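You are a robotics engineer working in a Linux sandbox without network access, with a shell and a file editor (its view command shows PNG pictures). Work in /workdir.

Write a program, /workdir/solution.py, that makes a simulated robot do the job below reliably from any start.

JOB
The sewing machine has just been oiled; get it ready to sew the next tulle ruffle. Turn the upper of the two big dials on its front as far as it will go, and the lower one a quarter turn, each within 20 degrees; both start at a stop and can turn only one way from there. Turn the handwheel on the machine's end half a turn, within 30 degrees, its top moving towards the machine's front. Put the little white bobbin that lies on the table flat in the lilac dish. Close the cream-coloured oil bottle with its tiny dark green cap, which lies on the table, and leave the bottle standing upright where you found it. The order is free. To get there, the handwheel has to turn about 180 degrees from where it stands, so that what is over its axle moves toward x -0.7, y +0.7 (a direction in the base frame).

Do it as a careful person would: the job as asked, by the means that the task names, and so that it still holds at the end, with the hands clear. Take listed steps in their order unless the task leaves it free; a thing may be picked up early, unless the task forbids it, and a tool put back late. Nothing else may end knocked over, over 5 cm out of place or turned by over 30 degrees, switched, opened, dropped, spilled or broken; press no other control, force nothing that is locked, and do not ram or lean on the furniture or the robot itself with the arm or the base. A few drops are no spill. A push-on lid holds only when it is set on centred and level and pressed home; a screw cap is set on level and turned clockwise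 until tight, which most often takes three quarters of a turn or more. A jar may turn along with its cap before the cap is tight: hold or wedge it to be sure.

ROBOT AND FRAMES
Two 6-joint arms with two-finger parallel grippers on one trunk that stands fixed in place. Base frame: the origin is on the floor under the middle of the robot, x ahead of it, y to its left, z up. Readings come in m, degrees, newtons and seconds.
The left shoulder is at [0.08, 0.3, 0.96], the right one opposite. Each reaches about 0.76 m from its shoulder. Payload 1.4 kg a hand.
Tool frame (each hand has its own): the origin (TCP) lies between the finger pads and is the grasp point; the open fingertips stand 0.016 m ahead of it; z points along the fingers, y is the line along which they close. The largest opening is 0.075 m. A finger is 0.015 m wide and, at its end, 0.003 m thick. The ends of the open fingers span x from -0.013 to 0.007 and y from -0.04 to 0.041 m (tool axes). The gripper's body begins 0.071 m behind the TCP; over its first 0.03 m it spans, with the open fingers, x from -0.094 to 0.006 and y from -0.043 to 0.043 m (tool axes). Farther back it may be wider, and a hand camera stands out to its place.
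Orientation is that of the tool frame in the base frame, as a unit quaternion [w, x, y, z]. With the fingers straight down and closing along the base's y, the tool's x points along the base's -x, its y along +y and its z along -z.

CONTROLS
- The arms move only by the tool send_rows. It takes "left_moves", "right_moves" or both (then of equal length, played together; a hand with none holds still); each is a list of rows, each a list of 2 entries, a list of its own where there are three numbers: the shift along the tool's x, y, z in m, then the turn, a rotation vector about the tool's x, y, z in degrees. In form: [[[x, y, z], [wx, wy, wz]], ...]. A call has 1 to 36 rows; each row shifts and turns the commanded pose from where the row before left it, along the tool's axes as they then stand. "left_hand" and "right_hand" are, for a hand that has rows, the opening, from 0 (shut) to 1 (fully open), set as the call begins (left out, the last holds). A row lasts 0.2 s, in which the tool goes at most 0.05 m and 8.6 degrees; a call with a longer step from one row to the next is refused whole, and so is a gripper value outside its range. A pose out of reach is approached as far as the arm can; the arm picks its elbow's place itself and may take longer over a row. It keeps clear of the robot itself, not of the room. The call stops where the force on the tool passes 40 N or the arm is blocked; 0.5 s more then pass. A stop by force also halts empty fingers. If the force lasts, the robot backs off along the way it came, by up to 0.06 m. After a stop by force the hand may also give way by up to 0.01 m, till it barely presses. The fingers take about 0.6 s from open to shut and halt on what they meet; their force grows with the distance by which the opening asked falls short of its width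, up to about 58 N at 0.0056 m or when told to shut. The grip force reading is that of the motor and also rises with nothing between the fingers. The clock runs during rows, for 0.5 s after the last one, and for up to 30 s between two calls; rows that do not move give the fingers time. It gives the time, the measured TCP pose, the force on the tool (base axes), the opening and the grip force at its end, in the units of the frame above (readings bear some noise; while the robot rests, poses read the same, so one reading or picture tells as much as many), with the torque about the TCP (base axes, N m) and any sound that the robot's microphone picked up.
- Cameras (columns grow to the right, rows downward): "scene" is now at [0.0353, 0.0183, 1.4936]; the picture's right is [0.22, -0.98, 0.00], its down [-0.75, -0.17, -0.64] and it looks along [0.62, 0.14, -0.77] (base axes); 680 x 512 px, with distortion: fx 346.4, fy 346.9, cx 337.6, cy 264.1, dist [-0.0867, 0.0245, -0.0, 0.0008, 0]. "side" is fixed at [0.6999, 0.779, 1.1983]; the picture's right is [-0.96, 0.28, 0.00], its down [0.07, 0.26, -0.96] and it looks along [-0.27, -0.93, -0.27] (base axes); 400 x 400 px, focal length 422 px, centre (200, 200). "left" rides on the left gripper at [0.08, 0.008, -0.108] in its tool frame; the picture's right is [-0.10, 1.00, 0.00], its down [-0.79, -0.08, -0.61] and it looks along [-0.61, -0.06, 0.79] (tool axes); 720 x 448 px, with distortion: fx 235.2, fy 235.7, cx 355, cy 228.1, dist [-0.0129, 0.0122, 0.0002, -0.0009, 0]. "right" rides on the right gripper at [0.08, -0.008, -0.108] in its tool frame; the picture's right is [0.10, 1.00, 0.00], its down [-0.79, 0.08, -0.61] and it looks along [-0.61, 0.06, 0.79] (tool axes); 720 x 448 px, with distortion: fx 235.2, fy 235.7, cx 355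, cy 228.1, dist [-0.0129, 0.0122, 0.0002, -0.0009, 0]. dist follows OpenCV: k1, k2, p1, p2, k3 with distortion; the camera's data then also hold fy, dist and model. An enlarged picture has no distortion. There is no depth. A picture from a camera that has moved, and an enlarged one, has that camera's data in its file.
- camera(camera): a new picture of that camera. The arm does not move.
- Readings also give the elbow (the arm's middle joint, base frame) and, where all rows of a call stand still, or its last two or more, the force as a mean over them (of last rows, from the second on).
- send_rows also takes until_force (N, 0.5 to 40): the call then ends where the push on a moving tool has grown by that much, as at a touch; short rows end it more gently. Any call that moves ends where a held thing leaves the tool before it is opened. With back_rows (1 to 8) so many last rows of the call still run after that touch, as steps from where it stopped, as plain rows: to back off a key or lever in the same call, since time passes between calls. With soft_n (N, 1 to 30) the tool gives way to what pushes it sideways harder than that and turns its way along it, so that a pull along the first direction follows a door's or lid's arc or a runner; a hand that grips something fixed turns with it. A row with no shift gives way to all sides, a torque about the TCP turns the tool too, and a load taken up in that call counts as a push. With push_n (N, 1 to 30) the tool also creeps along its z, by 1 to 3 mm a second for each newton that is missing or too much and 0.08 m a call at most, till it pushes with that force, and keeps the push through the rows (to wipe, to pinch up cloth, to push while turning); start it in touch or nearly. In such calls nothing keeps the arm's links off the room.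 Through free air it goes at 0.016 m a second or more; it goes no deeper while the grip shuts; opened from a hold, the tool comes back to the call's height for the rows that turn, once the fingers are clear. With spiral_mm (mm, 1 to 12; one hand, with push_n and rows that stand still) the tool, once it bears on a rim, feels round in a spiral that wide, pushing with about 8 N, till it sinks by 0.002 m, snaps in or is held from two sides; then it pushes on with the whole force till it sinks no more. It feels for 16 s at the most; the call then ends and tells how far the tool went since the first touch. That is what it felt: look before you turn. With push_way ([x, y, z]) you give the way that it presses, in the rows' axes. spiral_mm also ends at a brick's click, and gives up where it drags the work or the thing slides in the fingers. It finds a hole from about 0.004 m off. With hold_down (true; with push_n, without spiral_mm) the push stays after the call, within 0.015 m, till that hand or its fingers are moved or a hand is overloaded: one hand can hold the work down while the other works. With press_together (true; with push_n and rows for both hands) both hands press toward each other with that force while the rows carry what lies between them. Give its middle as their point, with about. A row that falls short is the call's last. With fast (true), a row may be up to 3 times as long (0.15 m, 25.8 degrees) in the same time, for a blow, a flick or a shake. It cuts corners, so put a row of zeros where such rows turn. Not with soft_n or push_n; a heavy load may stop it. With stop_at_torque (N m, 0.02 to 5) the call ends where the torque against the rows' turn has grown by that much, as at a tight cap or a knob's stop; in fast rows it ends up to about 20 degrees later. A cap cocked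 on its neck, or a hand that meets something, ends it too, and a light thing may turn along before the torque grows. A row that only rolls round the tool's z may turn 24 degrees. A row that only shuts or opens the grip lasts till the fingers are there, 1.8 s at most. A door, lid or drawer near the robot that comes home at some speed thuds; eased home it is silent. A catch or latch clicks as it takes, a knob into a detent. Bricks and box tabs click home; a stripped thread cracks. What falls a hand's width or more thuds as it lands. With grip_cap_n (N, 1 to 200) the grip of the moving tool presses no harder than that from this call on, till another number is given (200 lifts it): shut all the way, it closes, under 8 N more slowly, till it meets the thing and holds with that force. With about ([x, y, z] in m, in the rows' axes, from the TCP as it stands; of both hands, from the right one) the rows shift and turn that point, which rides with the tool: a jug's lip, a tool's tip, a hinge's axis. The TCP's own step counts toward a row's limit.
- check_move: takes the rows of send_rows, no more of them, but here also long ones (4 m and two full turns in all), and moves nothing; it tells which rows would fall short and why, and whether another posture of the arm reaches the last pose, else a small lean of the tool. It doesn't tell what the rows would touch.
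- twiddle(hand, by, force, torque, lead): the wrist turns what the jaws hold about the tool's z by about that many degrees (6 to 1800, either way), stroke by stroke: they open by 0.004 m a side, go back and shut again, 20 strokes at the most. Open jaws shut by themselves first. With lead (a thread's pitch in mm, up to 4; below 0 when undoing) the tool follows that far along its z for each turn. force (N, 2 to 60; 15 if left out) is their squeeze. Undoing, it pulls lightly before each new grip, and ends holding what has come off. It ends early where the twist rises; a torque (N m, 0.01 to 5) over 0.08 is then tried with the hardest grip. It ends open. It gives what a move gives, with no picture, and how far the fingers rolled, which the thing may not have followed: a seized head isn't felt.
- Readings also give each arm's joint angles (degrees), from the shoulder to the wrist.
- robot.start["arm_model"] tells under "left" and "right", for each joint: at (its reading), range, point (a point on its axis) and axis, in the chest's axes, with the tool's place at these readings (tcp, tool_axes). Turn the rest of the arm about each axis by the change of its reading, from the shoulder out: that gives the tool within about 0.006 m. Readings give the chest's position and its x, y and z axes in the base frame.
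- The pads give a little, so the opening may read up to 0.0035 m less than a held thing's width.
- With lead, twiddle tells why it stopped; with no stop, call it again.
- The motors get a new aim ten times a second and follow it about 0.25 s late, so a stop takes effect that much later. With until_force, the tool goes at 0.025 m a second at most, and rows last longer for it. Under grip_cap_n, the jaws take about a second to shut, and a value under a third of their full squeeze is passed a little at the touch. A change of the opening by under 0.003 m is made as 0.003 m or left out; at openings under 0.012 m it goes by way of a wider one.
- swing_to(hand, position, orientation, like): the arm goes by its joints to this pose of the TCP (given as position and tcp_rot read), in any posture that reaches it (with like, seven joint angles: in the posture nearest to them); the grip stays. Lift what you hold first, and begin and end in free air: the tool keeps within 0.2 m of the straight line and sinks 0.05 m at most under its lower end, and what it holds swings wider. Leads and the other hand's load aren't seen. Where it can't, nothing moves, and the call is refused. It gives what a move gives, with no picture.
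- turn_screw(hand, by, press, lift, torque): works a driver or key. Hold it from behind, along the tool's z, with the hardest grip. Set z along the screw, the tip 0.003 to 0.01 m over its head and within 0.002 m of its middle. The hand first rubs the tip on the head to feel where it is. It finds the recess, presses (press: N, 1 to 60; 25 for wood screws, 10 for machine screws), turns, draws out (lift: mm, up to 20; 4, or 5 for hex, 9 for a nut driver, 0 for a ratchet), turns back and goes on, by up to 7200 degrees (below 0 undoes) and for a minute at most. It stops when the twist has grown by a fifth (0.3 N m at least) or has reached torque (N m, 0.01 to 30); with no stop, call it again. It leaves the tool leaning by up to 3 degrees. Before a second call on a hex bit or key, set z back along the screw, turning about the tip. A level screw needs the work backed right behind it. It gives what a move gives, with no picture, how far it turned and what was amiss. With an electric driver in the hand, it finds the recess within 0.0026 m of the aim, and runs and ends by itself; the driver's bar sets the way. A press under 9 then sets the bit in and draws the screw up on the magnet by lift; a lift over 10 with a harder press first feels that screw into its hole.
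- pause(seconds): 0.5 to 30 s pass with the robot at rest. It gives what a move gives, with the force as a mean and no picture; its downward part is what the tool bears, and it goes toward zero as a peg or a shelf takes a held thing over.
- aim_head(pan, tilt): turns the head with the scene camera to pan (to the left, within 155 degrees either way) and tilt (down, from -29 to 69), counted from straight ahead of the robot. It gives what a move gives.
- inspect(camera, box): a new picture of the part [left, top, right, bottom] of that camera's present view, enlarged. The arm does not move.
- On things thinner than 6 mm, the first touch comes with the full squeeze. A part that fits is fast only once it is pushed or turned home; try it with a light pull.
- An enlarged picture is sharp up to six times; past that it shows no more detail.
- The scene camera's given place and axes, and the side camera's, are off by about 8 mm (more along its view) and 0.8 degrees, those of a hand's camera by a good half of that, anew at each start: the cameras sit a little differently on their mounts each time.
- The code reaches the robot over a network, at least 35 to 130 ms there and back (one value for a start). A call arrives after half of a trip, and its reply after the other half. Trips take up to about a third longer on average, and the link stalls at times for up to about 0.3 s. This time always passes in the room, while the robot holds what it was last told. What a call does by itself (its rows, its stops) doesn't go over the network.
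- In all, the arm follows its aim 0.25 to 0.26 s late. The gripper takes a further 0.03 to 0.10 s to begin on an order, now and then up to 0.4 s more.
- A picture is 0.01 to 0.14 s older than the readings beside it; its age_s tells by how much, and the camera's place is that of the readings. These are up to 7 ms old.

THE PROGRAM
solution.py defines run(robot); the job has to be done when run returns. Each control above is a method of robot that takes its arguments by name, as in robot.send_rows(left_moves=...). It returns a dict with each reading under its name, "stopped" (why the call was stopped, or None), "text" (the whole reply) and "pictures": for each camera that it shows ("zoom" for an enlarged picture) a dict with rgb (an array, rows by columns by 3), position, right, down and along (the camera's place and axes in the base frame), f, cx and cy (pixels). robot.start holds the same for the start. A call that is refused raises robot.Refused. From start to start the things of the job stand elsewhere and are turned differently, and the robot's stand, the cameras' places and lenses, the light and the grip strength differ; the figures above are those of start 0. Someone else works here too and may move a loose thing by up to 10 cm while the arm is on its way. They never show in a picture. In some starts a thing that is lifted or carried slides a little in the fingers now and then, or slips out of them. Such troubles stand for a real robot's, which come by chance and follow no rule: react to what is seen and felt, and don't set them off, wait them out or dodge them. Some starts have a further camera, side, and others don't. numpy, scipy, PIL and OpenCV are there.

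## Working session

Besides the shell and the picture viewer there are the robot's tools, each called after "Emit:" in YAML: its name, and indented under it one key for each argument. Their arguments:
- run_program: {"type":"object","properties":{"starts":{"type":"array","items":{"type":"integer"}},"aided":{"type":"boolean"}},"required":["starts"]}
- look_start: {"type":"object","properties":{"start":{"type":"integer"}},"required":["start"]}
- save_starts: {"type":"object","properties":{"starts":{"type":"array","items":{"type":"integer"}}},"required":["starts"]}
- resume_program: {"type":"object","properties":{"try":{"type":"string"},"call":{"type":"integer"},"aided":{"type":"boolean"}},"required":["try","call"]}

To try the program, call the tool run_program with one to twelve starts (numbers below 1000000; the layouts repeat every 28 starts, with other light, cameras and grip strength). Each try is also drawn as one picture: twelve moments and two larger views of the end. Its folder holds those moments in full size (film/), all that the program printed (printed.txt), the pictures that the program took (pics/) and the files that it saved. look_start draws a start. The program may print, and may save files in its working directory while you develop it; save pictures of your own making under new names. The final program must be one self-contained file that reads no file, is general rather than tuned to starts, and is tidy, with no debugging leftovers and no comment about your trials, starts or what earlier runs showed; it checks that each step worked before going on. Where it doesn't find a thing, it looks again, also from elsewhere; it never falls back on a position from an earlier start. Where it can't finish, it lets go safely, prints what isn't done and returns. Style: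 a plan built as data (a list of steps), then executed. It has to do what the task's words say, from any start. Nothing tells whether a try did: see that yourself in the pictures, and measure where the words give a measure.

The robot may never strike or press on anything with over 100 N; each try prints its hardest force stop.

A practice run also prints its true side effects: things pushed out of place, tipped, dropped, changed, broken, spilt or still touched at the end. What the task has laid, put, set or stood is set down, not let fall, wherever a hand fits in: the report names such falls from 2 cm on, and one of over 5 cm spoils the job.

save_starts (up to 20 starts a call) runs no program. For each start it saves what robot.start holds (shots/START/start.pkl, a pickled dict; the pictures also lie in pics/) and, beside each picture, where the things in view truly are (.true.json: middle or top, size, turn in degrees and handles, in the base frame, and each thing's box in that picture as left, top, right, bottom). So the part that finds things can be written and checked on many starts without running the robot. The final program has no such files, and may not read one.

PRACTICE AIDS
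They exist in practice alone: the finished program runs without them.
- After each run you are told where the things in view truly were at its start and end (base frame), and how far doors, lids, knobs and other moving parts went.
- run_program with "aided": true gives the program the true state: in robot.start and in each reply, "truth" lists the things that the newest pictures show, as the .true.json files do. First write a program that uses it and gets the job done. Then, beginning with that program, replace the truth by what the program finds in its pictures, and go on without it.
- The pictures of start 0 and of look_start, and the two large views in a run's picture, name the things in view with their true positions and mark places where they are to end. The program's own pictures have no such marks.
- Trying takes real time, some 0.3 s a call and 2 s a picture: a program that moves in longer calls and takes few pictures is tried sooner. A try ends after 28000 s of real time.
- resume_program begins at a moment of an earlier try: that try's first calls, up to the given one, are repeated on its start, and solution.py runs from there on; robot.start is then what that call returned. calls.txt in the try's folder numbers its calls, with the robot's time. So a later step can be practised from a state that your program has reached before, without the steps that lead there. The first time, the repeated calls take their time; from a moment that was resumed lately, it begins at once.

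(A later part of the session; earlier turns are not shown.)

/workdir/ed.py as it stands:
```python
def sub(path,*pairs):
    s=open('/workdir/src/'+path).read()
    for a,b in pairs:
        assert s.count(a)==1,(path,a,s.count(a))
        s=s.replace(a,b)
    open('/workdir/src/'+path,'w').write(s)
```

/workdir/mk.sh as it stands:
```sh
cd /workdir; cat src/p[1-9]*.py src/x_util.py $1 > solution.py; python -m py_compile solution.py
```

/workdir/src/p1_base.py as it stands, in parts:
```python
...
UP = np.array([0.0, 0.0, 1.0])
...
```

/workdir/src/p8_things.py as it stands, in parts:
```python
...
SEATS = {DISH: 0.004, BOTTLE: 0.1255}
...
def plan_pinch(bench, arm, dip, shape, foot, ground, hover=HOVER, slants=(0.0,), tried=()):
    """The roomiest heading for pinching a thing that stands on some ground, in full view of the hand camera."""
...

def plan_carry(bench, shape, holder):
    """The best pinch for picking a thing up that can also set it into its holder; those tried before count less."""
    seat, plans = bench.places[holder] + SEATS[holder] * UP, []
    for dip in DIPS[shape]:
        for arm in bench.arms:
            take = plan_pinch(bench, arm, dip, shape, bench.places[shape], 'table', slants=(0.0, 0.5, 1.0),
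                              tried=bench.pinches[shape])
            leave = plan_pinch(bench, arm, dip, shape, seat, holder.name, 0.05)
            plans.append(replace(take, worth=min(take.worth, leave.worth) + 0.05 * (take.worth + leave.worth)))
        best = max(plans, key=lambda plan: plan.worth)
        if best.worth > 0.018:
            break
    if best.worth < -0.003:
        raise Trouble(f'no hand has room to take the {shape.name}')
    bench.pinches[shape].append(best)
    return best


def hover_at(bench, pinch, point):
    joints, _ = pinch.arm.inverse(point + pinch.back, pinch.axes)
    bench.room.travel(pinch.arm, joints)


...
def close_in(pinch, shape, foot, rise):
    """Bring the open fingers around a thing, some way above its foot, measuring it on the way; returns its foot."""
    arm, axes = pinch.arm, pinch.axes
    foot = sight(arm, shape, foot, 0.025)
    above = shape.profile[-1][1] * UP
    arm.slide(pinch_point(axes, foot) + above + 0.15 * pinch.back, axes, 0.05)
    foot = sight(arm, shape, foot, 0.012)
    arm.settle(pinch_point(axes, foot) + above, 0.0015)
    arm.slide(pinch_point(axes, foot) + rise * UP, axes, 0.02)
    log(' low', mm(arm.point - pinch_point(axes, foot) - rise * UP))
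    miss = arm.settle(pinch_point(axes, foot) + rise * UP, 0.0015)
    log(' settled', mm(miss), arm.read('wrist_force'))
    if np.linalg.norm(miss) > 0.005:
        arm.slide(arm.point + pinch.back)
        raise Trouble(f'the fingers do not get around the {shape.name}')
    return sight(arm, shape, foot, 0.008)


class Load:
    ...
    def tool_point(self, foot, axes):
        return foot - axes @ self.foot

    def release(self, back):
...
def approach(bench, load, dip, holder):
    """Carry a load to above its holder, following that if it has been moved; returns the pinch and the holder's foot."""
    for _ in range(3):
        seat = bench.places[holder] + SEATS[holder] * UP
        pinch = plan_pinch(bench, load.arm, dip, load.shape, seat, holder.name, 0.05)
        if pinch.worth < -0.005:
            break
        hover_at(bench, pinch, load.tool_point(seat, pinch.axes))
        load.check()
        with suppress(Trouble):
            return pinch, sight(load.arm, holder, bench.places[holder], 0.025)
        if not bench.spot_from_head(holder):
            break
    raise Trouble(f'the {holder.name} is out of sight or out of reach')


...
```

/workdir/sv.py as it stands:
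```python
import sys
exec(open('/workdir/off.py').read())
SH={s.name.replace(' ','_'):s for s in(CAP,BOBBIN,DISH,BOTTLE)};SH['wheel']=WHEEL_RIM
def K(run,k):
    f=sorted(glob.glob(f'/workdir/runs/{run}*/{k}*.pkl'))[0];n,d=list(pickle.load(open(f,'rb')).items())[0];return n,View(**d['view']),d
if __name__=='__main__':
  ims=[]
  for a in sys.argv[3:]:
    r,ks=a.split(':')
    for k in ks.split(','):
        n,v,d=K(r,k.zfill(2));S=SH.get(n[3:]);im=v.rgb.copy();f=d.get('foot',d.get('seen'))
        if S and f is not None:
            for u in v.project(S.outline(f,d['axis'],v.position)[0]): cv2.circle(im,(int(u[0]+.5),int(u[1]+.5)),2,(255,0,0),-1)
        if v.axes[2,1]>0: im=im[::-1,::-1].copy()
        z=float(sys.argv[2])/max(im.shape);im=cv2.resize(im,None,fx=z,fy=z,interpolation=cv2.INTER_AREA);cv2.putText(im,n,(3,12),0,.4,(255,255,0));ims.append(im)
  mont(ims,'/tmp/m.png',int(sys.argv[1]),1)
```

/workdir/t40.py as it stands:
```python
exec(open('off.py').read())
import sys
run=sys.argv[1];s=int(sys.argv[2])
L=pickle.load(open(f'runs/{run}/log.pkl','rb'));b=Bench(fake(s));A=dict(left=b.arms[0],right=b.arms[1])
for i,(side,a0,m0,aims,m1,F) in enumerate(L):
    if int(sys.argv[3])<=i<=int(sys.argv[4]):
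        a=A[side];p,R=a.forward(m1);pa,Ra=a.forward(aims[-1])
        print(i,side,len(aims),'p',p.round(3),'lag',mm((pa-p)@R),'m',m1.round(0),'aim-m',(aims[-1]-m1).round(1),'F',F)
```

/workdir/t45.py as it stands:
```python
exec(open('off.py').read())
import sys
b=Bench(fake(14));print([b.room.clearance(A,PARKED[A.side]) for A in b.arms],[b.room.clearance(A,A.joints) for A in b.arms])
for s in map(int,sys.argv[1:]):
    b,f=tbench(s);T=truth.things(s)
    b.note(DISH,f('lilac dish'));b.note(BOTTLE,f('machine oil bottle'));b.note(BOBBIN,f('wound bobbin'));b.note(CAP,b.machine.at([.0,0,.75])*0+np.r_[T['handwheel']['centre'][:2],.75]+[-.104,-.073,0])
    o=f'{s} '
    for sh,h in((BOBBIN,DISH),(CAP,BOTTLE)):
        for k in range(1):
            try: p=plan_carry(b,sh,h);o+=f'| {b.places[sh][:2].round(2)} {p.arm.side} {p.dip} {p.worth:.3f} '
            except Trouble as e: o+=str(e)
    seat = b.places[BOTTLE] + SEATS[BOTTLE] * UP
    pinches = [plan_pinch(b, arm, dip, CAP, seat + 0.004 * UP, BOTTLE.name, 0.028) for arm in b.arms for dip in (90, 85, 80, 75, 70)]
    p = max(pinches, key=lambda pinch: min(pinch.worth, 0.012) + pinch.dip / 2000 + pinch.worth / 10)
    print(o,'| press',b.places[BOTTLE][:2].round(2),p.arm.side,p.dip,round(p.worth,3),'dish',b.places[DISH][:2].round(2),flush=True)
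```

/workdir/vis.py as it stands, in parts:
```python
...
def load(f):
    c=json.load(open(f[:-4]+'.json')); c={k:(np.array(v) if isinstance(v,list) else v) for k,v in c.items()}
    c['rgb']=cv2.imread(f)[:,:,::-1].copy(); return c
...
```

Emit:
run_program:
  starts: [111,126,105,110]

```text
start 111: the program ran to its end; ended at 995 s after 706 calls; force stops 0; side effects: none; picture: runs/032_start111/film.png
truly, at the start (base frame, m): stitch length dial middle [0.596, 0.138, 0.971], turned to 0.0 degrees (shut 0.0, open 180.0); stitch pattern dial middle [0.593, 0.137, 0.873], turned to 0.0 degrees (shut 0.0, open 180.0); handwheel middle [0.592, 0.024, 0.964], turned to 0.0 degrees (shut 0.0, open 360.0); wound bobbin middle [0.18, 0.134, 0.756], turned -133.0 degrees; lilac dish top [0.242, 0.216, 0.754], turned 135.0 degrees; machine oil bottle middle [0.333, -0.104, 0.818], turned -96.0 degrees; starch spray bottle middle [0.451, -0.136, 0.865], turned 173.0 degrees; gathered tulle ruffle middle [0.504, 0.373, 0.78], its own corners [[0.41, 0.344, 0.751], [0.538, 0.463, 0.786], [0.546, 0.47, 0.812], [0.429, 0.363, 0.816]], 44% lying open; starch spray trigger middle [0.453, -0.115, 0.94], turned to -0.0 degrees (shut 0.0, open 22.0); starch spray bottle middle [0.532, -0.134, 0.865], turned 177.0 degrees; lilac dish middle [0.242, 0.216, 0.761], turned 135.0 degrees; starch spray trigger middle [0.534, -0.112, 0.94], turned to -0.0 degrees (shut 0.0, open 22.0); flowered saucer middle [0.462, 0.064, 0.764], turned -135.0 degrees; oil bottle cap middle [0.488, -0.049, 0.757], turned -135.0 degrees; power switch middle [0.569, 0.063, 0.861], turned to 14.0 degrees (shut -14.0, open 14.0); speed slider middle [0.696, 0.23, 0.959],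 slid to 0.022 (shut 0.022, open 0.044)
truly, at the end (base frame, m): stitch length dial middle [0.596, 0.138, 0.971], turned to 179.8 degrees (shut 0.0, open 180.0); stitch pattern dial middle [0.593, 0.137, 0.873], turned to 89.9 degrees (shut 0.0, open 180.0); handwheel middle [0.592, 0.024, 0.964], turned to 181.8 degrees (shut 0.0, open 360.0); wound bobbin middle [0.172, 0.139, 0.756], turned -131.0 degrees; lilac dish top [0.238, 0.215, 0.754], turned 136.0 degrees; machine oil bottle middle [0.336, -0.104, 0.818], turned -96.0 degrees; starch spray trigger middle [0.453, -0.115, 0.94], turned to -0.0 degrees (shut 0.0, open 22.0); starch spray trigger middle [0.534, -0.112, 0.94], turned to -0.0 degrees (shut 0.0, open 22.0); starch spray bottle middle [0.451, -0.136, 0.865], turned 173.0 degrees; oil bottle cap middle [0.336, -0.104, 0.883], turned -159.0 degrees; starch spray bottle middle [0.532, -0.134, 0.865], turned 177.0 degrees; tulle roll middle [0.438, -0.707, 1.22], turned -135.0 degrees; gathered tulle ruffle middle [0.505, 0.373, 0.78], its own corners [[0.409, 0.343, 0.751], [0.539, 0.463, 0.786], [0.546, 0.47, 0.812], [0.429, 0.363, 0.816]], 44% lying open
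truly, parts that move: stitch length dial turns from 0 (shut) to 180 (open) degrees: 0 at the start, 0 to 179.8 on the way, 179.8 at the end; stitch pattern dial turns from 0 (shut) to 180 (open) degrees: 0 at the start, 0 to 89.9 on the way, 89.9 at the end; handwheel turns from 0 (shut) to 360 (open) degrees: 0 at the start, -0.1 to 181.8 on the way, 181.8 at the end; starch spray trigger turns from 0 (shut) to 22 (open) degrees: -0 at the start, -0 to -0 on the way, -0 at the end; starch spray trigger turns from 0 (shut) to 22 (open) degrees: -0 at the start, -0 to -0 on the way, -0 at the end; power switch turns from -14 (shut) to 14 (open) degrees: 14 at the start, 14 to 14 on the way, 14 at the end; speed slider slides from 22 (shut) to 44 (open) mm: 22 at the start, 22 to 22 on the way, 22 at the end; bobbin winder slides from 0 (shut) to 8 (open) mm: 0 at the start, 0 to 0 on the way, 0 at the end
lay the bobbin in the dish: the bobbin does not go down onto the dish
lay the bobbin in the dish: the bobbin does not go down onto the dish
lay the bobbin in the dish: the bobbin does not go down onto the dish
lay the bobbin in the dish: the bobbin does not go down onto the dish
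lay the bobbin in the dish: the bobbin does not go down onto the dish
lay the bobbin in the dish: the bobbin is not where it was
Not done: lay the bobbin in the dish.

start 126: the program ran to its end; ended at 500 s after 320 calls; force stops 0; side effects: none; picture: runs/032_start126/film.png
truly, at the start (base frame, m): stitch length dial middle [0.631, 0.244, 0.971], turned to 0.0 degrees (shut 0.0, open 180.0); stitch pattern dial middle [0.628, 0.243, 0.873], turned to 0.0 degrees (shut 0.0, open 180.0); handwheel middle [0.628, 0.13, 0.964], turned to 0.0 degrees (shut 0.0, open 360.0); wound bobbin middle [0.214, 0.16, 0.756], turned -63.0 degrees; lilac dish top [0.286, 0.334, 0.754], turned -16.0 degrees; machine oil bottle middle [0.391, 0.059, 0.818], turned 109.0 degrees; lilac dish middle [0.286, 0.334, 0.761], turned -16.0 degrees; flowered saucer middle [0.498, 0.17, 0.764], turned -135.0 degrees; power switch middle [0.604, 0.169, 0.861], turned to 14.0 degrees (shut -14.0, open 14.0); gathered tulle ruffle middle [0.54, 0.479, 0.78], its own corners [[0.445, 0.45, 0.751], [0.574, 0.569, 0.786], [0.581, 0.576, 0.812], [0.464, 0.469, 0.816]], 44% lying open; starch spray bottle middle [0.486, -0.03, 0.865], turned 173.0 degrees; bobbin winder middle [0.64, 0.191, 1.029], slid to 0.0 (shut 0.0, open 0.008); oil bottle cap middle [0.523, 0.057, 0.757], turned -135.0 degrees; starch spray trigger middle [0.489, -0.009, 0.94], turned to -0.0 degrees (shut 0.0, open 22.0); winder shaft middle [0.649, 0.182, 1.03], turned to -0.0 degrees (shut 0.0, open 360.0); starch spray bottle middle [0.568, -0.028, 0.865], turned 177.0 degrees
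truly, at the end (base frame, m): stitch length dial middle [0.631, 0.244, 0.971], turned to 179.7 degrees (shut 0.0, open 180.0); stitch pattern dial middle [0.628, 0.243, 0.873], turned to 90.2 degrees (shut 0.0, open 180.0); handwheel middle [0.628, 0.13, 0.964], turned to 182.7 degrees (shut 0.0, open 360.0); wound bobbin middle [0.284, 0.335, 0.76], turned 32.0 degrees; lilac dish top [0.286, 0.334, 0.754], turned -16.0 degrees; machine oil bottle middle [0.384, 0.059, 0.818], turned 108.0 degrees; tulle roll middle [0.474, -0.601, 1.22], turned -135.0 degrees; tulle roll middle [0.417, -0.7, 1.22], turned -135.0 degrees; starch spray trigger middle [0.489, -0.009, 0.94], turned to -0.0 degrees (shut 0.0, open 22.0); gathered tulle ruffle middle [0.539, 0.479, 0.779], its own corners [[0.444, 0.449, 0.751], [0.574, 0.569, 0.786], [0.581, 0.576, 0.811], [0.463, 0.469, 0.816]], 44% lying open; lilac dish middle [0.286, 0.334, 0.761], turned -16.0 degrees; starch spray bottle middle [0.486, -0.03, 0.865], turned 173.0 degrees; starch spray trigger middle [0.569, -0.006, 0.94], turned to -0.0 degrees (shut 0.0, open 22.0); starch spray bottle middle [0.568, -0.028, 0.865], turned 177.0 degrees
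truly, parts that move: stitch length dial turns from 0 (shut) to 180 (open) degrees: 0 at the start, 0 to 179.7 on the way, 179.7 at the end; stitch pattern dial turns from 0 (shut) to 180 (open) degrees: 0 at the start, 0 to 90.5 on the way, 90.2 at the end; handwheel turns from 0 (shut) to 360 (open) degrees: 0 at the start, -1.2 to 182.7 on the way, 182.7 at the end; power switch turns from -14 (shut) to 14 (open) degrees: 14 at the start, 14 to 14 on the way, 14 at the end; bobbin winder slides from 0 (shut) to 8 (open) mm: 0 at the start, 0 to 0 on the way, 0 at the end; starch spray trigger turns from 0 (shut) to 22 (open) degrees: -0 at the start, -0 to -0 on the way, -0 at the end; winder shaft turns from 0 (shut) to 360 (open) degrees: -0 at the start, -0 to -0 on the way, -0 at the end; stitch width wheel turns from -50 (shut) to 50 (open) degrees: -0 at the start, -0 to -0 on the way, 0 at the end
lay the bobbin in the dish: the fingers do not get around the bobbin

start 105: the program ran to its end; ended at 469 s after 277 calls; force stops 0; side effects: none; picture: runs/032_start105/film.png
truly, at the start (base frame, m): stitch length dial middle [0.631, 0.174, 0.971], turned to 0.0 degrees (shut 0.0, open 180.0); stitch pattern dial middle [0.628, 0.172, 0.873], turned to 0.0 degrees (shut 0.0, open 180.0); handwheel middle [0.628, 0.059, 0.964], turned to 0.0 degrees (shut 0.0, open 360.0); wound bobbin middle [0.205, 0.115, 0.756], turned -94.0 degrees; lilac dish top [0.371, 0.165, 0.754], turned -112.0 degrees; machine oil bottle middle [0.362, 0.033, 0.818], turned 112.0 degrees; lilac dish middle [0.371, 0.165, 0.761], turned -112.0 degrees; starch spray bottle middle [0.486, -0.101, 0.865], turned 173.0 degrees; gathered tulle ruffle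 middle [0.54, 0.408, 0.78], its own corners [[0.445, 0.379, 0.751], [0.574, 0.498, 0.786], [0.581, 0.505, 0.812], [0.464, 0.399, 0.816]], 44% lying open; starch spray trigger middle [0.489, -0.079, 0.94], turned to -0.0 degrees (shut 0.0, open 22.0); flowered saucer middle [0.498, 0.1, 0.764], turned -135.0 degrees; starch spray bottle middle [0.568, -0.099, 0.865], turned 177.0 degrees; starch spray trigger middle [0.569, -0.077, 0.94], turned to -0.0 degrees (shut 0.0, open 22.0); power switch middle [0.604, 0.098, 0.861], turned to 14.0 degrees (shut -14.0, open 14.0); bobbin winder middle [0.64, 0.121, 1.029], slid to 0.0 (shut 0.0, open 0.008); oil bottle cap middle [0.523, -0.014, 0.757], turned -135.0 degrees
truly, at the end (base frame, m): stitch length dial middle [0.631, 0.174, 0.971], turned to 179.7 degrees (shut 0.0, open 180.0); stitch pattern dial middle [0.628, 0.172, 0.873], turned to 89.9 degrees (shut 0.0, open 180.0); handwheel middle [0.628, 0.059, 0.964], turned to 180.9 degrees (shut 0.0, open 360.0); wound bobbin middle [0.37, 0.165, 0.76], turned -9.0 degrees; lilac dish top [0.371, 0.165, 0.754], turned -111.0 degrees; machine oil bottle middle [0.364, 0.035, 0.818], turned 110.0 degrees; starch spray trigger middle [0.489, -0.079, 0.94], turned to -0.0 degrees (shut 0.0, open 22.0); tulle roll middle [0.474, -0.672, 1.22], turned -135.0 degrees; starch spray trigger middle [0.569, -0.077, 0.94], turned to -0.0 degrees (shut 0.0, open 22.0); starch spray bottle middle [0.486, -0.101, 0.865], turned 173.0 degrees; starch spray bottle middle [0.568, -0.099, 0.865], turned 177.0 degrees; tulle roll middle [0.417, -0.771, 1.22], turned -135.0 degrees; gathered tulle ruffle middle [0.54, 0.408, 0.78], its own corners [[0.444, 0.379, 0.751], [0.574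, 0.498, 0.786], [0.581, 0.505, 0.812], [0.464, 0.398, 0.816]], 44% lying open
truly, parts that move: stitch length dial turns from 0 (shut) to 180 (open) degrees: 0 at the start, 0 to 179.7 on the way, 179.7 at the end; stitch pattern dial turns from 0 (shut) to 180 (open) degrees: 0 at the start, 0 to 90.5 on the way, 89.9 at the end; handwheel turns from 0 (shut) to 360 (open) degrees: 0 at the start, -0.6 to 180.9 on the way, 180.9 at the end; starch spray trigger turns from 0 (shut) to 22 (open) degrees: -0 at the start, -0 to -0 on the way, -0 at the end; starch spray trigger turns from 0 (shut) to 22 (open) degrees: -0 at the start, -0 to -0 on the way, -0 at the end; power switch turns from -14 (shut) to 14 (open) degrees: 14 at the start, 14 to 14 on the way, 14 at the end; bobbin winder slides from 0 (shut) to 8 (open) mm: 0 at the start, 0 to 0 on the way, 0 at the end; winder shaft turns from 0 (shut) to 360 (open) degrees: -0 at the start, -0 to -0 on the way, 0 at the end

start 110: the program ran to its end; ended at 458 s after 284 calls; force stops 0; side effects: none; picture: runs/032_start110/film.png
truly, at the start (base frame, m): stitch length dial middle [0.596, 0.138, 0.971], turned to 0.0 degrees (shut 0.0, open 180.0); stitch pattern dial middle [0.593, 0.137, 0.873], turned to 0.0 degrees (shut 0.0, open 180.0); handwheel middle [0.592, 0.024, 0.964], turned to 0.0 degrees (shut 0.0, open 360.0); wound bobbin middle [0.215, 0.011, 0.756], turned 55.0 degrees; lilac dish top [0.222, 0.161, 0.754], turned -71.0 degrees; machine oil bottle middle [0.31, -0.076, 0.818], turned 147.0 degrees; starch spray bottle middle [0.451, -0.136, 0.865], turned 173.0 degrees; gathered tulle ruffle middle [0.504, 0.373, 0.78], its own corners [[0.41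, 0.344, 0.751], [0.538, 0.463, 0.786], [0.546, 0.47, 0.812], [0.429, 0.363, 0.816]], 44% lying open; starch spray trigger middle [0.453, -0.115, 0.94], turned to -0.0 degrees (shut 0.0, open 22.0); starch spray bottle middle [0.532, -0.134, 0.865], turned 177.0 degrees; starch spray trigger middle [0.534, -0.112, 0.94], turned to -0.0 degrees (shut 0.0, open 22.0); lilac dish middle [0.222, 0.161, 0.761], turned -71.0 degrees; flowered saucer middle [0.462, 0.064, 0.764], turned -135.0 degrees; oil bottle cap middle [0.488, -0.049, 0.757], turned -135.0 degrees; power switch middle [0.569, 0.063, 0.861], turned to 14.0 degrees (shut -14.0, open 14.0); bobbin winder middle [0.605, 0.085, 1.029], slid to 0.0 (shut 0.0, open 0.008)
truly, at the end (base frame, m): stitch length dial middle [0.596, 0.138, 0.971], turned to 179.7 degrees (shut 0.0, open 180.0); stitch pattern dial middle [0.593, 0.137, 0.873], turned to 90.0 degrees (shut 0.0, open 180.0); handwheel middle [0.592, 0.024, 0.964], turned to 180.3 degrees (shut 0.0, open 360.0); wound bobbin middle [0.218, 0.161, 0.76], turned -14.0 degrees; lilac dish top [0.222, 0.161, 0.754], turned -71.0 degrees; machine oil bottle middle [0.308, -0.074, 0.818], turned 147.0 degrees; starch spray trigger middle [0.453, -0.115, 0.94], turned to -0.0 degrees (shut 0.0, open 22.0); starch spray trigger middle [0.534, -0.112, 0.94], turned to -0.0 degrees (shut 0.0, open 22.0); starch spray bottle middle [0.451, -0.136, 0.865], turned 173.0 degrees; starch spray bottle middle [0.532, -0.134, 0.865], turned 177.0 degrees; tulle roll middle [0.438, -0.707, 1.22], turned -135.0 degrees; oil bottle cap middle [0.308, -0.074, 0.883], turned -163.0 degrees; gathered tulle ruffle middle [0.504, 0.373, 0.78], its own corners [[0.409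, 0.343, 0.751], [0.538, 0.463, 0.786], [0.545, 0.47, 0.812], [0.428, 0.363, 0.816]], 44% lying open
truly, parts that move: stitch length dial turns from 0 (shut) to 180 (open) degrees: 0 at the start, 0 to 179.7 on the way, 179.7 at the end; stitch pattern dial turns from 0 (shut) to 180 (open) degrees: 0 at the start, 0 to 90.7 on the way, 90 at the end; handwheel turns from 0 (shut) to 360 (open) degrees: 0 at the start, -0.1 to 180.3 on the way, 180.3 at the end; starch spray trigger turns from 0 (shut) to 22 (open) degrees: -0 at the start, -0 to -0 on the way, -0 at the end; starch spray trigger turns from 0 (shut) to 22 (open) degrees: -0 at the start, -0 to -0 on the way, -0 at the end; power switch turns from -14 (shut) to 14 (open) degrees: 14 at the start, 14 to 14 on the way, 14 at the end; bobbin winder slides from 0 (shut) to 8 (open) mm: 0 at the start, 0 to 0 on the way, 0 at the end; winder shaft turns from 0 (shut) to 360 (open) degrees: -0 at the start, -0 to -0 on the way, -0 at the end
```

```bash
cd /workdir && sed -n '/carry bobbin/,$p' runs/032_start111/log.txt | grep -v -e ^spot -e ^machine| cut -c1-110 | head -24; grep "^ down" runs/032_start111/log.txt | cut -c1-30 | tr '\n' ' '; echo; grep -A12 "carry bobbin" runs/032_start126/log.txt | grep -v -e ^spot -e ^machine | cut -c1-110 | head -16; python t40.py 032_start126 14 0 400 | awk '$2=="left"' | grep  "p \[0.2[012]" | cut -c1-160 | sed 's/  */ /g' | sed -n 1,9p
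```

```text
carry bobbin left 120 0.009 [-0.866  0.     0.5  ] [0.   0.   0.07]
  fit bobbin [ 3.2 -1.7  9.8] 0.906 21_bobbin
  fit bobbin [ 1.1 -0.4 -1.3] 0.815 22_bobbin
 low [1.1 0.  1.3]
 settled [-0.1  0.1 -1.3] [ 5.3 -0.9  6.6]
  fit bobbin [-0.3  0.3  0.1] 0.901 23_bobbin
  fit dish [-5.9 -0.6  9.9] 0.684 24_dish
 held [-2.9 -0.  18.6] [-2.6  0.8 18.6] 0.02 0.69 25_bobbin
  fit dish [-0.1 -1.7 -0.4] 0.645 26_dish
 over [ 0.7 -0.4  1. ] 
 held [-2.6  0.8 18.6] [-2.5  1.  18.7] 0.02 0.763 27_bobbin
  fit dish [ 0.2  0.7 -0.7] 0.617 28_dish
 down [-1.8 -0.3  7.4] [-1.6 -1.   5. ] 
 held [-2.5  1.  18.7] [-2.7  1.  17.9] 0.02 0.702 29_bobbin
  fit dish [ 0.2 -0.2 -0.1] 0.621 30_dish
 over [-0.3  0.2  0.1] 
 held [-2.7  1.  17.9] [-2.4  1.1 18.7] 0.02 0.748 31_bobbin
  fit dish [-0.4 -0.1 -0.9] 0.601 32_dish
 down [-0.6  0.5  9. ] [-1.3  0.   4.9] 
 held [-2.4  1.1 18.7] [-2.4  0.8 18.7] 0.02 0.704 33_bobbin
  fit dish [-0.7 -0.1 -2.5] 0.609 34_dish
 over [ 0.1 -0.2 -0.1] 
 held [-2.4  0.8 18.7] [-2.7  0.9 18.6] 0.02 0.752 35_bobbin
  fit dish [ 0.4 -0.1  2.9] 0.636 36_dish
 down [-1.8 -0.3  7.4] [-1.6 -  down [-0.6  0.5  9. ] [-1.3    down [ 0.  -0.1  8.7] [-0.8    down [-0.4 -0.3  7.2] [-1.3 -  down [-0.3  0.2  7.9] [-1.  -  down [-0.6  0.2  8.1] [-1.8    down [-0.8  0.6  8.2] [-2.3    down [-0.9  0.2  7.5] [-1.9    down [-1.3  0.9  8.2] [-1.8 -  down [ 0.4 -0.7  7.8] [-1.8    down [ 0.8  0.4 12.1] [-0.7 -  down [-0.7  1.  11.1] [-0.8    down [0.5 1.1 3.2] [0.  0.9 2  down [0.5 0.1 9.7] [-1.8 -0.3  down [0.3 0.  9.5] [-1.5  0.9  down [-0.8  0.2  7.6] [-1.7   
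carry bobbin left 100 0.021 [-0.4924 -0.8529  0.1736] [0.   0.   0.07]
  fit bobbin [-6.4  1.9  2.8] 0.866 15_bobbin
  fit bobbin [ 0.   0.2 -0.7] 0.826 16_bobbin
 low [ 2.4 -6.2  9.6]
 settled [ 0.  13.3 -8.5] [-0.2  3.1 12.9]
lay the bobbin in the dish: the fingers do not get around the bobbin
seated bobbin [ 16.8 -15.5   0. ] 0.255 18_bobbin
carry bobbin left 90 0.02 [-0.342   0.9397 -0.    ] [0.   0.   0.07]
  fit bobbin [-3.5  2.6  2.9] 0.866 21_bobbin
  fit bobbin [ 0.3  0.3 -0.3] 0.832 22_bobbin
 low [-1.5  1.6 -1.1]
 settled [ 0.1 -0.5  0.2] [-0.9  1.6 -0.3]
  fit bobbin [ 0.  -0.2  0.2] 0.773 23_bobbin
  fit dish [-5.3  2.3  3.5] 0.649 24_dish
 held [-0.6 -0.  18.6] [-0.6  0.8 18.8] 0.019 0.534 25_bobbin
  fit dish [-0.3  0.  -0.5] 0.73 26_dish
88 left 20 p [0.214 0.159 0.833] lag [ 1.2 -0.7 -0.8] m [ 21. -2. 146. 37. 79. 83.] aim-m [ 0.1 0.2 -0.4 0.3 -0.3 -0. ] F [-1.4 0.9 2.2]
89 left 8 p [0.21 0.16 0.79] lag [0.6 1.9 1.1] m [ 21. 6. 151. 23. 78. 83.] aim-m [ 0.1 0.2 0.2 -0.1 -0.1 0.1] F [0. 0.6 1.6]
91 left 3 p [0.203 0.162 0.781] lag [-2. -3.3 1.7] m [ 22. 7. 153. 20. 79. 83.] aim-m [ 0.4 0.5 -0.3 -0.7 1. 0.3] F [-2.2 1.8 4.4]
92 left 3 p [0.207 0.16 0.781] lag [-2.8 -3.7 2. ] m [ 22. 8. 153. 19. 79. 83.] aim-m [ 0.2 0.4 -0. -1.3 1. 0.3] F [-0.4 0.9 1.5]
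93 left 3 p [0.212 0.159 0.781] lag [-3.2 -0.1 2.6] m [ 22. 8. 153. 18. 80. 83.] aim-m [ 0.1 0.5 0.1 -0.7 1.1 0.4] F [-0.6 -0.7 1.6]
94 left 3 p [0.213 0.159 0.781] lag [-3.5 2.8 3.2] m [ 22. 8. 153. 18. 80. 83.] aim-m [-0. 0.6 0.3 -0.4 1.1 0.2] F [-0.9 -0.5 4.6]
95 left 3 p [0.213 0.159 0.78 ] lag [-3.2 6.1 3.3] m [ 22. 8. 153. 18. 80. 83.] aim-m [-0.1 0.6 0.4 0.1 1.1 0.1] F [ 0.6 -0.3 3.9]
96 left 3 p [0.212 0.159 0.781] lag [-2.5 7.5 3.7] m [ 22. 8. 153. 18. 79. 83.] aim-m [0.2 0.6 0.5 0.3 1.2 0.2] F [0.4 0.3 3.8]
97 left 7 p [0.214 0.154 0.78 ] lag [-6.6 5.2 9.4] m [ 21. 10. 152. 17. 76. 83.] aim-m [ 0.3 2.2 0.5 -1.8 2.2 0.3] F [-2.4 3.5 15. ]
```

```bash
cd /workdir && python t40.py 032_start126 14 89 108 | cut -c1-160 | sed 's/  */ /g' | sed -n '2,3p;9,19p'; python sv.py 3 300 032_start126:16,22,23 032_start111:23,27,28
```

```text
90 left 3 p [0.199 0.164 0.782] lag [-0.2 2.7 1.9] m [ 22. 7. 153. 21. 79. 83.] aim-m [ 0.3 0.3 0.2 -0.1 0.4 0.1] F [0.7 0.5 1.8]
91 left 3 p [0.203 0.162 0.781] lag [-2. -3.3 1.7] m [ 22. 7. 153. 20. 79. 83.] aim-m [ 0.4 0.5 -0.3 -0.7 1. 0.3] F [-2.2 1.8 4.4]
97 left 7 p [0.214 0.154 0.78 ] lag [-6.6 5.2 9.4] m [ 21. 10. 152. 17. 76. 83.] aim-m [ 0.3 2.2 0.5 -1.8 2.2 0.3] F [-2.4 3.5 15. ]
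98 left 3 p [0.213 0.152 0.78 ] lag [-4.7 17. 10.5] m [ 21. 10. 153. 16. 75. 83.] aim-m [ 0.3 2.1 1.5 -0.8 1.9 0. ] F [ 1.5 3.6 13.7]
99 left 3 p [0.213 0.151 0.78 ] lag [-6.3 17.7 9.7] m [ 20. 10. 153. 15. 74. 83.] aim-m [ 0.3 2. 1.4 -0.3 2.4 0.1] F [ 1.3 2.9 13.4]
100 left 3 p [0.212 0.15 0.78 ] lag [-7.1 17.1 9.1] m [ 19. 10. 154. 13. 73. 83.] aim-m [ 0.3 1.9 1.2 -0.1 2.7 0.1] F [ 0.1 3.5 13.3]
101 left 3 p [0.212 0.149 0.78 ] lag [-6.2 18.5 9. ] m [ 19. 10. 155. 12. 72. 83.] aim-m [-0.4 2. 1.8 -0.8 1.7 0.1] F [-0.2 2.6 12.5]
102 left 3 p [0.212 0.149 0.78 ] lag [-7.6 17.1 8.6] m [ 19. 10. 155. 12. 72. 83.] aim-m [-0.7 1.9 1.9 -1.2 1.7 0.1] F [ 0.3 2.2 12. ]
103 left 3 p [0.211 0.148 0.78 ] lag [-7.8 17. 8.1] m [ 19. 10. 156. 10. 71. 83.] aim-m [-0.6 2. 1.5 -0.5 1.9 -0.1] F [ 1.3 2.7 11.6]
104 left 3 p [0.212 0.148 0.78 ] lag [-6.7 18.2 8.5] m [ 18. 10. 156. 10. 71. 83.] aim-m [-0.4 1.7 2.2 -1.4 1.7 0.1] F [-0.5 2.5 11.3]
105 left 3 p [0.211 0.147 0.78 ] lag [-7.1 17. 8.2] m [ 18. 10. 156. 10. 70. 83.] aim-m [-0.6 2. 1.9 -1.2 1.6 0.1] F [-0.2 3.1 12.9]
106 left 10 p [0.213 0.146 0.85 ] lag [-1. -0.9 -2.5] m [ 19. -7. 149. 35. 71. 84.] aim-m [-1.1 -0.7 0.4 -0.2 -0.8 -0.5] F [ 0.7 0.9 -1.4]
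107 left 20 p [0.294 0.573 1.109] lag [-8.8 0.5 -0.3] m [-50. -35. 145. -21. 88. 2.] aim-m [ 0. -0.5 -0.4 -0.5 0.2 -0.5] F [ 1. -0.9 -1. ]
```

View /tmp/m.png

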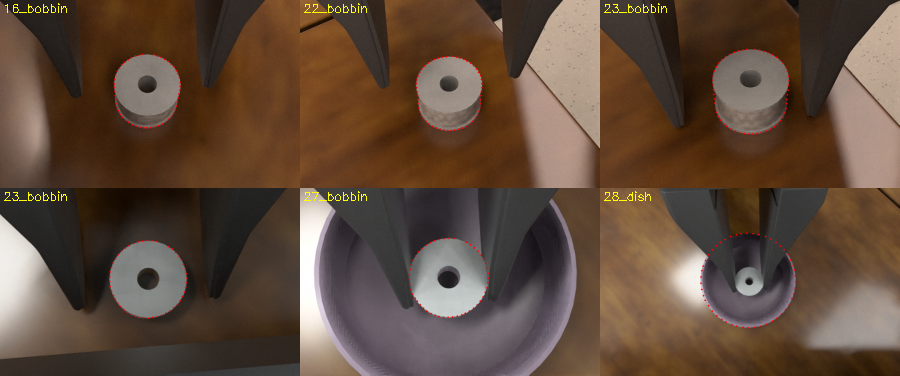

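```bash
cd /workdir && python - <<'E'
from ed import sub
sub('p8_things.py',("""def plan_carry(bench, shape, holder):""","""def plan_leave(bench, arm, dip, shape, holder):
    \"\"\"The pinch for setting a thing onto its seat, with the fingers' backs kept off the holder's rim.\"\"\"
    return plan_pinch(bench, arm, min(dip, 100), shape, bench.places[holder] + SEATS[holder] * UP, holder.name, 0.05)


def plan_carry(bench, shape, holder):"""),
("    seat, plans = bench.places[holder] + SEATS[holder] * UP, []\n","    plans = []\n"),
("leave = plan_pinch(bench, arm, dip, shape, seat, holder.name, 0.05)","leave = plan_leave(bench, arm, dip, shape, holder)"),
("""        seat = bench.places[holder] + SEATS[holder] * UP
        pinch = plan_pinch(bench, load.arm, dip, load.shape, seat, holder.name, 0.05)
""","""        pinch = plan_leave(bench, load.arm, dip, load.shape, holder)
"""),
("hover_at(bench, pinch, load.tool_point(seat, pinch.axes))","hover_at(bench, pinch, load.tool_point(bench.places[holder] + SEATS[holder] * UP, pinch.axes))"),
("""        return foot - axes @ self.foot
""","""        \"\"\"Where the tool stands when the thing rests on a place, on its lower edge if it is tilted.\"\"\"
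        return foot - axes @ self.foot + self.shape.radius * np.linalg.norm((axes @ self.axis)[:2]) * UP
"""),
("above = shape.profile[-1][1] * UP","above = (shape.profile[-1][1] + 0.004) * UP"),
("above + 0.15 * pinch.back","above + 0.1 * pinch.back"))
E
sh mk.sh /dev/null; python t45.py 27 21; cp -r src old/src_c
```

```text
[np.float64(0.08074243024270382), np.float64(0.08065790229786278)] [np.float64(0.11937682307638164), np.float64(0.11815559481785964)]
27 | [0.18 0.13] left 120 0.014 | [ 0.49 -0.05] right 55 0.010  | press [ 0.33 -0.1 ] right 90 0.024 dish [0.24 0.22]
21 | [0.2  0.12] left 100 0.018 | [ 0.52 -0.01] left 55 0.010  | press [0.36 0.03] left 90 0.024 dish [0.37 0.16]
```

Emit:
run_program:
  starts: [139,99,100,101]

```text
start 139: the program ran to its end; ended at 500 s after 305 calls; force stops 0; side effects: none; picture: runs/033_start139/film.png
truly, at the start (base frame, m): stitch length dial middle [0.596, 0.138, 0.971], turned to 0.0 degrees (shut 0.0, open 180.0); stitch pattern dial middle [0.593, 0.137, 0.873], turned to 0.0 degrees (shut 0.0, open 180.0); handwheel middle [0.592, 0.024, 0.964], turned to 0.0 degrees (shut 0.0, open 360.0); wound bobbin middle [0.18, 0.134, 0.756], turned -133.0 degrees; lilac dish top [0.242, 0.216, 0.754], turned 135.0 degrees; machine oil bottle middle [0.333, -0.104, 0.818], turned -96.0 degrees; starch spray bottle middle [0.451, -0.136, 0.865], turned 173.0 degrees; gathered tulle ruffle middle [0.504, 0.373, 0.78], its own corners [[0.41, 0.344, 0.751], [0.538, 0.463, 0.786], [0.546, 0.47, 0.812], [0.429, 0.363, 0.816]], 44% lying open; starch spray trigger middle [0.453, -0.115, 0.94], turned to -0.0 degrees (shut 0.0, open 22.0); starch spray bottle middle [0.532, -0.134, 0.865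], turned 177.0 degrees; lilac dish middle [0.242, 0.216, 0.761], turned 135.0 degrees; starch spray trigger middle [0.534, -0.112, 0.94], turned to -0.0 degrees (shut 0.0, open 22.0); flowered saucer middle [0.462, 0.064, 0.764], turned -135.0 degrees; power switch middle [0.569, 0.063, 0.861], turned to 14.0 degrees (shut -14.0, open 14.0); oil bottle cap middle [0.488, -0.049, 0.757], turned -135.0 degrees; speed slider middle [0.696, 0.23, 0.959], slid to 0.022 (shut 0.022, open 0.044)
truly, at the end (base frame, m): stitch length dial middle [0.596, 0.138, 0.971], turned to 180.0 degrees (shut 0.0, open 180.0); stitch pattern dial middle [0.593, 0.137, 0.873], turned to 90.0 degrees (shut 0.0, open 180.0); handwheel middle [0.592, 0.024, 0.964], turned to 178.4 degrees (shut 0.0, open 360.0); wound bobbin middle [0.238, 0.219, 0.76], turned -158.0 degrees; lilac dish top [0.242, 0.216, 0.754], turned 135.0 degrees; machine oil bottle middle [0.329, -0.102, 0.818], turned -95.0 degrees; starch spray trigger middle [0.453, -0.115, 0.94], turned to -0.0 degrees (shut 0.0, open 22.0); starch spray trigger middle [0.534, -0.112, 0.94], turned to -0.0 degrees (shut 0.0, open 22.0); starch spray bottle middle [0.451, -0.136, 0.865], turned 173.0 degrees; oil bottle cap middle [0.329, -0.102, 0.883], turned -159.0 degrees; tulle roll middle [0.438, -0.707, 1.22], turned -135.0 degrees; starch spray bottle middle [0.532, -0.134, 0.865], turned 177.0 degrees; gathered tulle ruffle middle [0.504, 0.373, 0.78], its own corners [[0.409, 0.343, 0.751], [0.538, 0.463, 0.786], [0.545, 0.47, 0.812], [0.428, 0.363, 0.816]], 44% lying open
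truly, parts that move: stitch length dial turns from 0 (shut) to 180 (open) degrees: 0 at the start, 0 to 180 on the way, 180 at the end; stitch pattern dial turns from 0 (shut) to 180 (open) degrees: 0 at the start, 0 to 90.6 on the way, 90 at the end; handwheel turns from 0 (shut) to 360 (open) degrees: 0 at the start, 0 to 178.4 on the way, 178.4 at the end; starch spray trigger turns from 0 (shut) to 22 (open) degrees: -0 at the start, -0 to -0 on the way, -0 at the end; starch spray trigger turns from 0 (shut) to 22 (open) degrees: -0 at the start, -0 to -0 on the way, -0 at the end; power switch turns from -14 (shut) to 14 (open) degrees: 14 at the start, 14 to 14 on the way, 14 at the end; speed slider slides from 22 (shut) to 44 (open) mm: 22 at the start, 22 to 22 on the way, 22 at the end; bobbin winder slides from 0 (shut) to 8 (open) mm: 0 at the start, 0 to 0 on the way, 0 at the end

start 99: the program ran to its end; ended at 480 s after 295 calls; force stops 0; side effects: none; picture: runs/033_start99/film.png
truly, at the start (base frame, m): stitch length dial middle [0.631, 0.174, 0.971], turned to 0.0 degrees (shut 0.0, open 180.0); stitch pattern dial middle [0.628, 0.172, 0.873], turned to 0.0 degrees (shut 0.0, open 180.0); handwheel middle [0.628, 0.059, 0.964], turned to 0.0 degrees (shut 0.0, open 360.0); wound bobbin middle [0.29, 0.086, 0.756], turned 139.0 degrees; lilac dish top [0.228, 0.167, 0.754], turned -4.0 degrees; machine oil bottle middle [0.358, 0.021, 0.818], turned 148.0 degrees; gathered tulle ruffle middle [0.54, 0.408, 0.78], its own corners [[0.445, 0.379, 0.751], [0.574, 0.498, 0.786], [0.581, 0.505, 0.812], [0.464, 0.399, 0.816]], 44% lying open; starch spray bottle middle [0.486, -0.101, 0.865], turned 173.0 degrees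; starch spray trigger middle [0.489, -0.079, 0.94], turned to -0.0 degrees (shut 0.0, open 22.0); lilac dish middle [0.228, 0.167, 0.761], turned -4.0 degrees; flowered saucer middle [0.498, 0.1, 0.764], turned -135.0 degrees; starch spray bottle middle [0.568, -0.099, 0.865], turned 177.0 degrees; starch spray trigger middle [0.569, -0.077, 0.94], turned to -0.0 degrees (shut 0.0, open 22.0); power switch middle [0.604, 0.098, 0.861], turned to 14.0 degrees (shut -14.0, open 14.0); bobbin winder middle [0.64, 0.121, 1.029], slid to 0.0 (shut 0.0, open 0.008); oil bottle cap middle [0.523, -0.014, 0.757], turned -135.0 degrees
truly, at the end (base frame, m): stitch length dial middle [0.631, 0.174, 0.971], turned to 179.6 degrees (shut 0.0, open 180.0); stitch pattern dial middle [0.628, 0.172, 0.873], turned to 89.9 degrees (shut 0.0, open 180.0); handwheel middle [0.628, 0.059, 0.964], turned to 182.4 degrees (shut 0.0, open 360.0); wound bobbin middle [0.226, 0.166, 0.76], turned 134.0 degrees; lilac dish top [0.228, 0.167, 0.754], turned -4.0 degrees; machine oil bottle middle [0.354, 0.018, 0.818], turned 149.0 degrees; tulle roll middle [0.474, -0.672, 1.22], turned -135.0 degrees; starch spray trigger middle [0.489, -0.079, 0.94], turned to -0.0 degrees (shut 0.0, open 22.0); starch spray trigger middle [0.569, -0.077, 0.94], turned to -0.0 degrees (shut 0.0, open 22.0); starch spray bottle middle [0.486, -0.101, 0.865], turned 173.0 degrees; starch spray bottle middle [0.568, -0.099, 0.865], turned 177.0 degrees; tulle roll middle [0.417, -0.771, 1.22], turned -135.0 degrees; gathered tulle ruffle middle [0.54, 0.408, 0.78], its own corners [[0.444, 0.379, 0.751], [0.574, 0.498, 0.786], [0.581, 0.505, 0.812], [0.464, 0.398, 0.816]], 44% lying open; oil bottle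 cap middle [0.354, 0.018, 0.883], turned -158.0 degrees
truly, parts that move: stitch length dial turns from 0 (shut) to 180 (open) degrees: 0 at the start, 0 to 179.6 on the way, 179.6 at the end; stitch pattern dial turns from 0 (shut) to 180 (open) degrees: 0 at the start, 0 to 90.4 on the way, 89.9 at the end; handwheel turns from 0 (shut) to 360 (open) degrees: 0 at the start, -0.2 to 182.4 on the way, 182.4 at the end; starch spray trigger turns from 0 (shut) to 22 (open) degrees: -0 at the start, -0 to -0 on the way, -0 at the end; starch spray trigger turns from 0 (shut) to 22 (open) degrees: -0 at the start, -0 to -0 on the way, -0 at the end; power switch turns from -14 (shut) to 14 (open) degrees: 14 at the start, 14 to 14 on the way, 14 at the end; bobbin winder slides from 0 (shut) to 8 (open) mm: 0 at the start, 0 to 0 on the way, 0 at the end; winder shaft turns from 0 (shut) to 360 (open) degrees: -0 at the start, -0 to -0 on the way, 0 at the end

start 100: the program ran to its end; ended at 538 s after 326 calls; force stops 0; side effects: none; picture: runs/033_start100/film.png
truly, at the start (base frame, m): stitch length dial middle [0.772, 0.103, 0.971], turned to 0.0 degrees (shut 0.0, open 180.0); stitch pattern dial middle [0.77, 0.101, 0.873], turned to 0.0 degrees (shut 0.0, open 180.0); handwheel middle [0.769, -0.012, 0.964], turned to 0.0 degrees (shut 0.0, open 360.0); wound bobbin middle [0.494, 0.068, 0.756], turned 160.0 degrees; lilac dish top [0.464, 0.165, 0.754], turned 23.0 degrees; machine oil bottle middle [0.425, -0.018, 0.818], turned -140.0 degrees; lilac dish middle [0.464, 0.165, 0.761], turned 23.0 degrees; starch spray bottle middle [0.627, -0.172, 0.865], turned 173.0 degrees; starch spray trigger middle [0.63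, -0.15, 0.94], turned to -0.0 degrees (shut 0.0, open 22.0); gathered tulle ruffle middle [0.681, 0.338, 0.78], its own corners [[0.586, 0.308, 0.751], [0.715, 0.427, 0.786], [0.722, 0.435, 0.812], [0.605, 0.328, 0.816]], 44% lying open; starch spray bottle middle [0.709, -0.169, 0.865], turned 177.0 degrees; starch spray trigger middle [0.71, -0.148, 0.94], turned to -0.0 degrees (shut 0.0, open 22.0); sewing machine plug middle [0.272, 0.06, 0.668], turned -45.0 degrees; oil bottle cap middle [0.665, -0.085, 0.757], turned -135.0 degrees; flowered saucer middle [0.639, 0.029, 0.764], turned -135.0 degrees; power switch middle [0.746, 0.027, 0.861], turned to 14.0 degrees (shut -14.0, open 14.0)
truly, at the end (base frame, m): stitch length dial middle [0.772, 0.103, 0.971], turned to 179.8 degrees (shut 0.0, open 180.0); stitch pattern dial middle [0.77, 0.101, 0.873], turned to 90.0 degrees (shut 0.0, open 180.0); handwheel middle [0.769, -0.012, 0.964], turned to 180.4 degrees (shut 0.0, open 360.0); wound bobbin middle [0.461, 0.167, 0.76], turned 45.0 degrees; lilac dish top [0.464, 0.165, 0.754], turned 23.0 degrees; machine oil bottle middle [0.42, -0.021, 0.818], turned -142.0 degrees; starch spray trigger middle [0.63, -0.15, 0.94], turned to -0.0 degrees (shut 0.0, open 22.0); starch spray bottle middle [0.627, -0.172, 0.865], turned 173.0 degrees; starch spray trigger middle [0.71, -0.148, 0.94], turned to -0.0 degrees (shut 0.0, open 22.0); oil bottle cap middle [0.42, -0.021, 0.883], turned -85.0 degrees; starch spray bottle middle [0.709, -0.169, 0.865], turned 177.0 degrees; tulle roll middle [0.615, -0.742, 1.22], turned -135.0 degrees
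truly, parts that move: stitch length dial turns from 0 (shut) to 180 (open) degrees: 0 at the start, 0 to 179.8 on the way, 179.8 at the end; stitch pattern dial turns from 0 (shut) to 180 (open) degrees: 0 at the start, 0 to 90.1 on the way, 90 at the end; handwheel turns from 0 (shut) to 360 (open) degrees: 0 at the start, -0.4 to 180.4 on the way, 180.4 at the end; starch spray trigger turns from 0 (shut) to 22 (open) degrees: -0 at the start, -0 to -0 on the way, -0 at the end; starch spray trigger turns from 0 (shut) to 22 (open) degrees: -0 at the start, -0 to -0 on the way, -0 at the end; power switch turns from -14 (shut) to 14 (open) degrees: 14 at the start, 14 to 14 on the way, 14 at the end; bobbin winder slides from 0 (shut) to 8 (open) mm: 0 at the start, 0 to 0 on the way, 0 at the end; speed slider slides from 22 (shut) to 44 (open) mm: 22 at the start, 22 to 22 on the way, 22 at the end

start 101: the program ran to its end; ended at 535 s after 312 calls; force stops 0; side effects: none; picture: runs/033_start101/film.png
truly, at the start (base frame, m): stitch length dial middle [0.666, 0.138, 0.971], turned to 0.0 degrees (shut 0.0, open 180.0); stitch pattern dial middle [0.664, 0.137, 0.873], turned to 0.0 degrees (shut 0.0, open 180.0); handwheel middle [0.663, 0.024, 0.964], turned to 0.0 degrees (shut 0.0, open 360.0); wound bobbin middle [0.214, 0.108, 0.756], turned -176.0 degrees; lilac dish top [0.318, 0.112, 0.754], turned 154.0 degrees; machine oil bottle middle [0.346, -0.076, 0.818], turned 44.0 degrees; starch spray bottle middle [0.521, -0.136, 0.865], turned 173.0 degrees; gathered tulle ruffle middle [0.575, 0.373, 0.78], its own corners [[0.48, 0.344, 0.751], [0.609, 0.463, 0.786], [0.616, 0.47, 0.812], [0.499, 0.363, 0.816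]], 44% lying open; starch spray trigger middle [0.524, -0.115, 0.94], turned to -0.0 degrees (shut 0.0, open 22.0); lilac dish middle [0.318, 0.112, 0.761], turned 154.0 degrees; starch spray bottle middle [0.603, -0.134, 0.865], turned 177.0 degrees; starch spray trigger middle [0.604, -0.112, 0.94], turned to -0.0 degrees (shut 0.0, open 22.0); flowered saucer middle [0.533, 0.064, 0.764], turned -135.0 degrees; oil bottle cap middle [0.559, -0.049, 0.757], turned -135.0 degrees; power switch middle [0.64, 0.063, 0.861], turned to 14.0 degrees (shut -14.0, open 14.0); bobbin winder middle [0.676, 0.085, 1.029], slid to 0.0 (shut 0.0, open 0.008)
truly, at the end (base frame, m): stitch length dial middle [0.666, 0.138, 0.971], turned to 179.8 degrees (shut 0.0, open 180.0); stitch pattern dial middle [0.664, 0.137, 0.873], turned to 90.0 degrees (shut 0.0, open 180.0); handwheel middle [0.663, 0.024, 0.964], turned to 188.3 degrees (shut 0.0, open 360.0); wound bobbin middle [0.316, 0.113, 0.76], turned -154.0 degrees; lilac dish top [0.318, 0.112, 0.754], turned 154.0 degrees; machine oil bottle middle [0.344, -0.076, 0.818], turned 43.0 degrees; starch spray trigger middle [0.524, -0.115, 0.94], turned to -0.0 degrees (shut 0.0, open 22.0); starch spray bottle middle [0.521, -0.136, 0.865], turned 173.0 degrees; starch spray trigger middle [0.604, -0.112, 0.94], turned to -0.0 degrees (shut 0.0, open 22.0); tulle roll middle [0.509, -0.707, 1.22], turned -135.0 degrees; oil bottle cap middle [0.344, -0.076, 0.883], turned -157.0 degrees; starch spray bottle middle [0.603, -0.134, 0.865], turned 177.0 degrees
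truly, parts that move: stitch length dial turns from 0 (shut) to 180 (open) degrees: 0 at the start, 0 to 179.8 on the way, 179.8 at the end; stitch pattern dial turns from 0 (shut) to 180 (open) degrees: 0 at the start, 0 to 90 on the way, 90 at the end; handwheel turns from 0 (shut) to 360 (open) degrees: 0 at the start, -0.5 to 188.3 on the way, 188.3 at the end; starch spray trigger turns from 0 (shut) to 22 (open) degrees: -0 at the start, -0 to -0 on the way, -0 at the end; starch spray trigger turns from 0 (shut) to 22 (open) degrees: -0 at the start, -0 to -0 on the way, -0 at the end; power switch turns from -14 (shut) to 14 (open) degrees: 14 at the start, 14 to 14 on the way, 14 at the end; bobbin winder slides from 0 (shut) to 8 (open) mm: 0 at the start, 0 to 0 on the way, 0 at the end; starch spray trigger turns from 0 (shut) to 22 (open) degrees: -0 at the start, -0 to -0 on the way, -0 at the end
```

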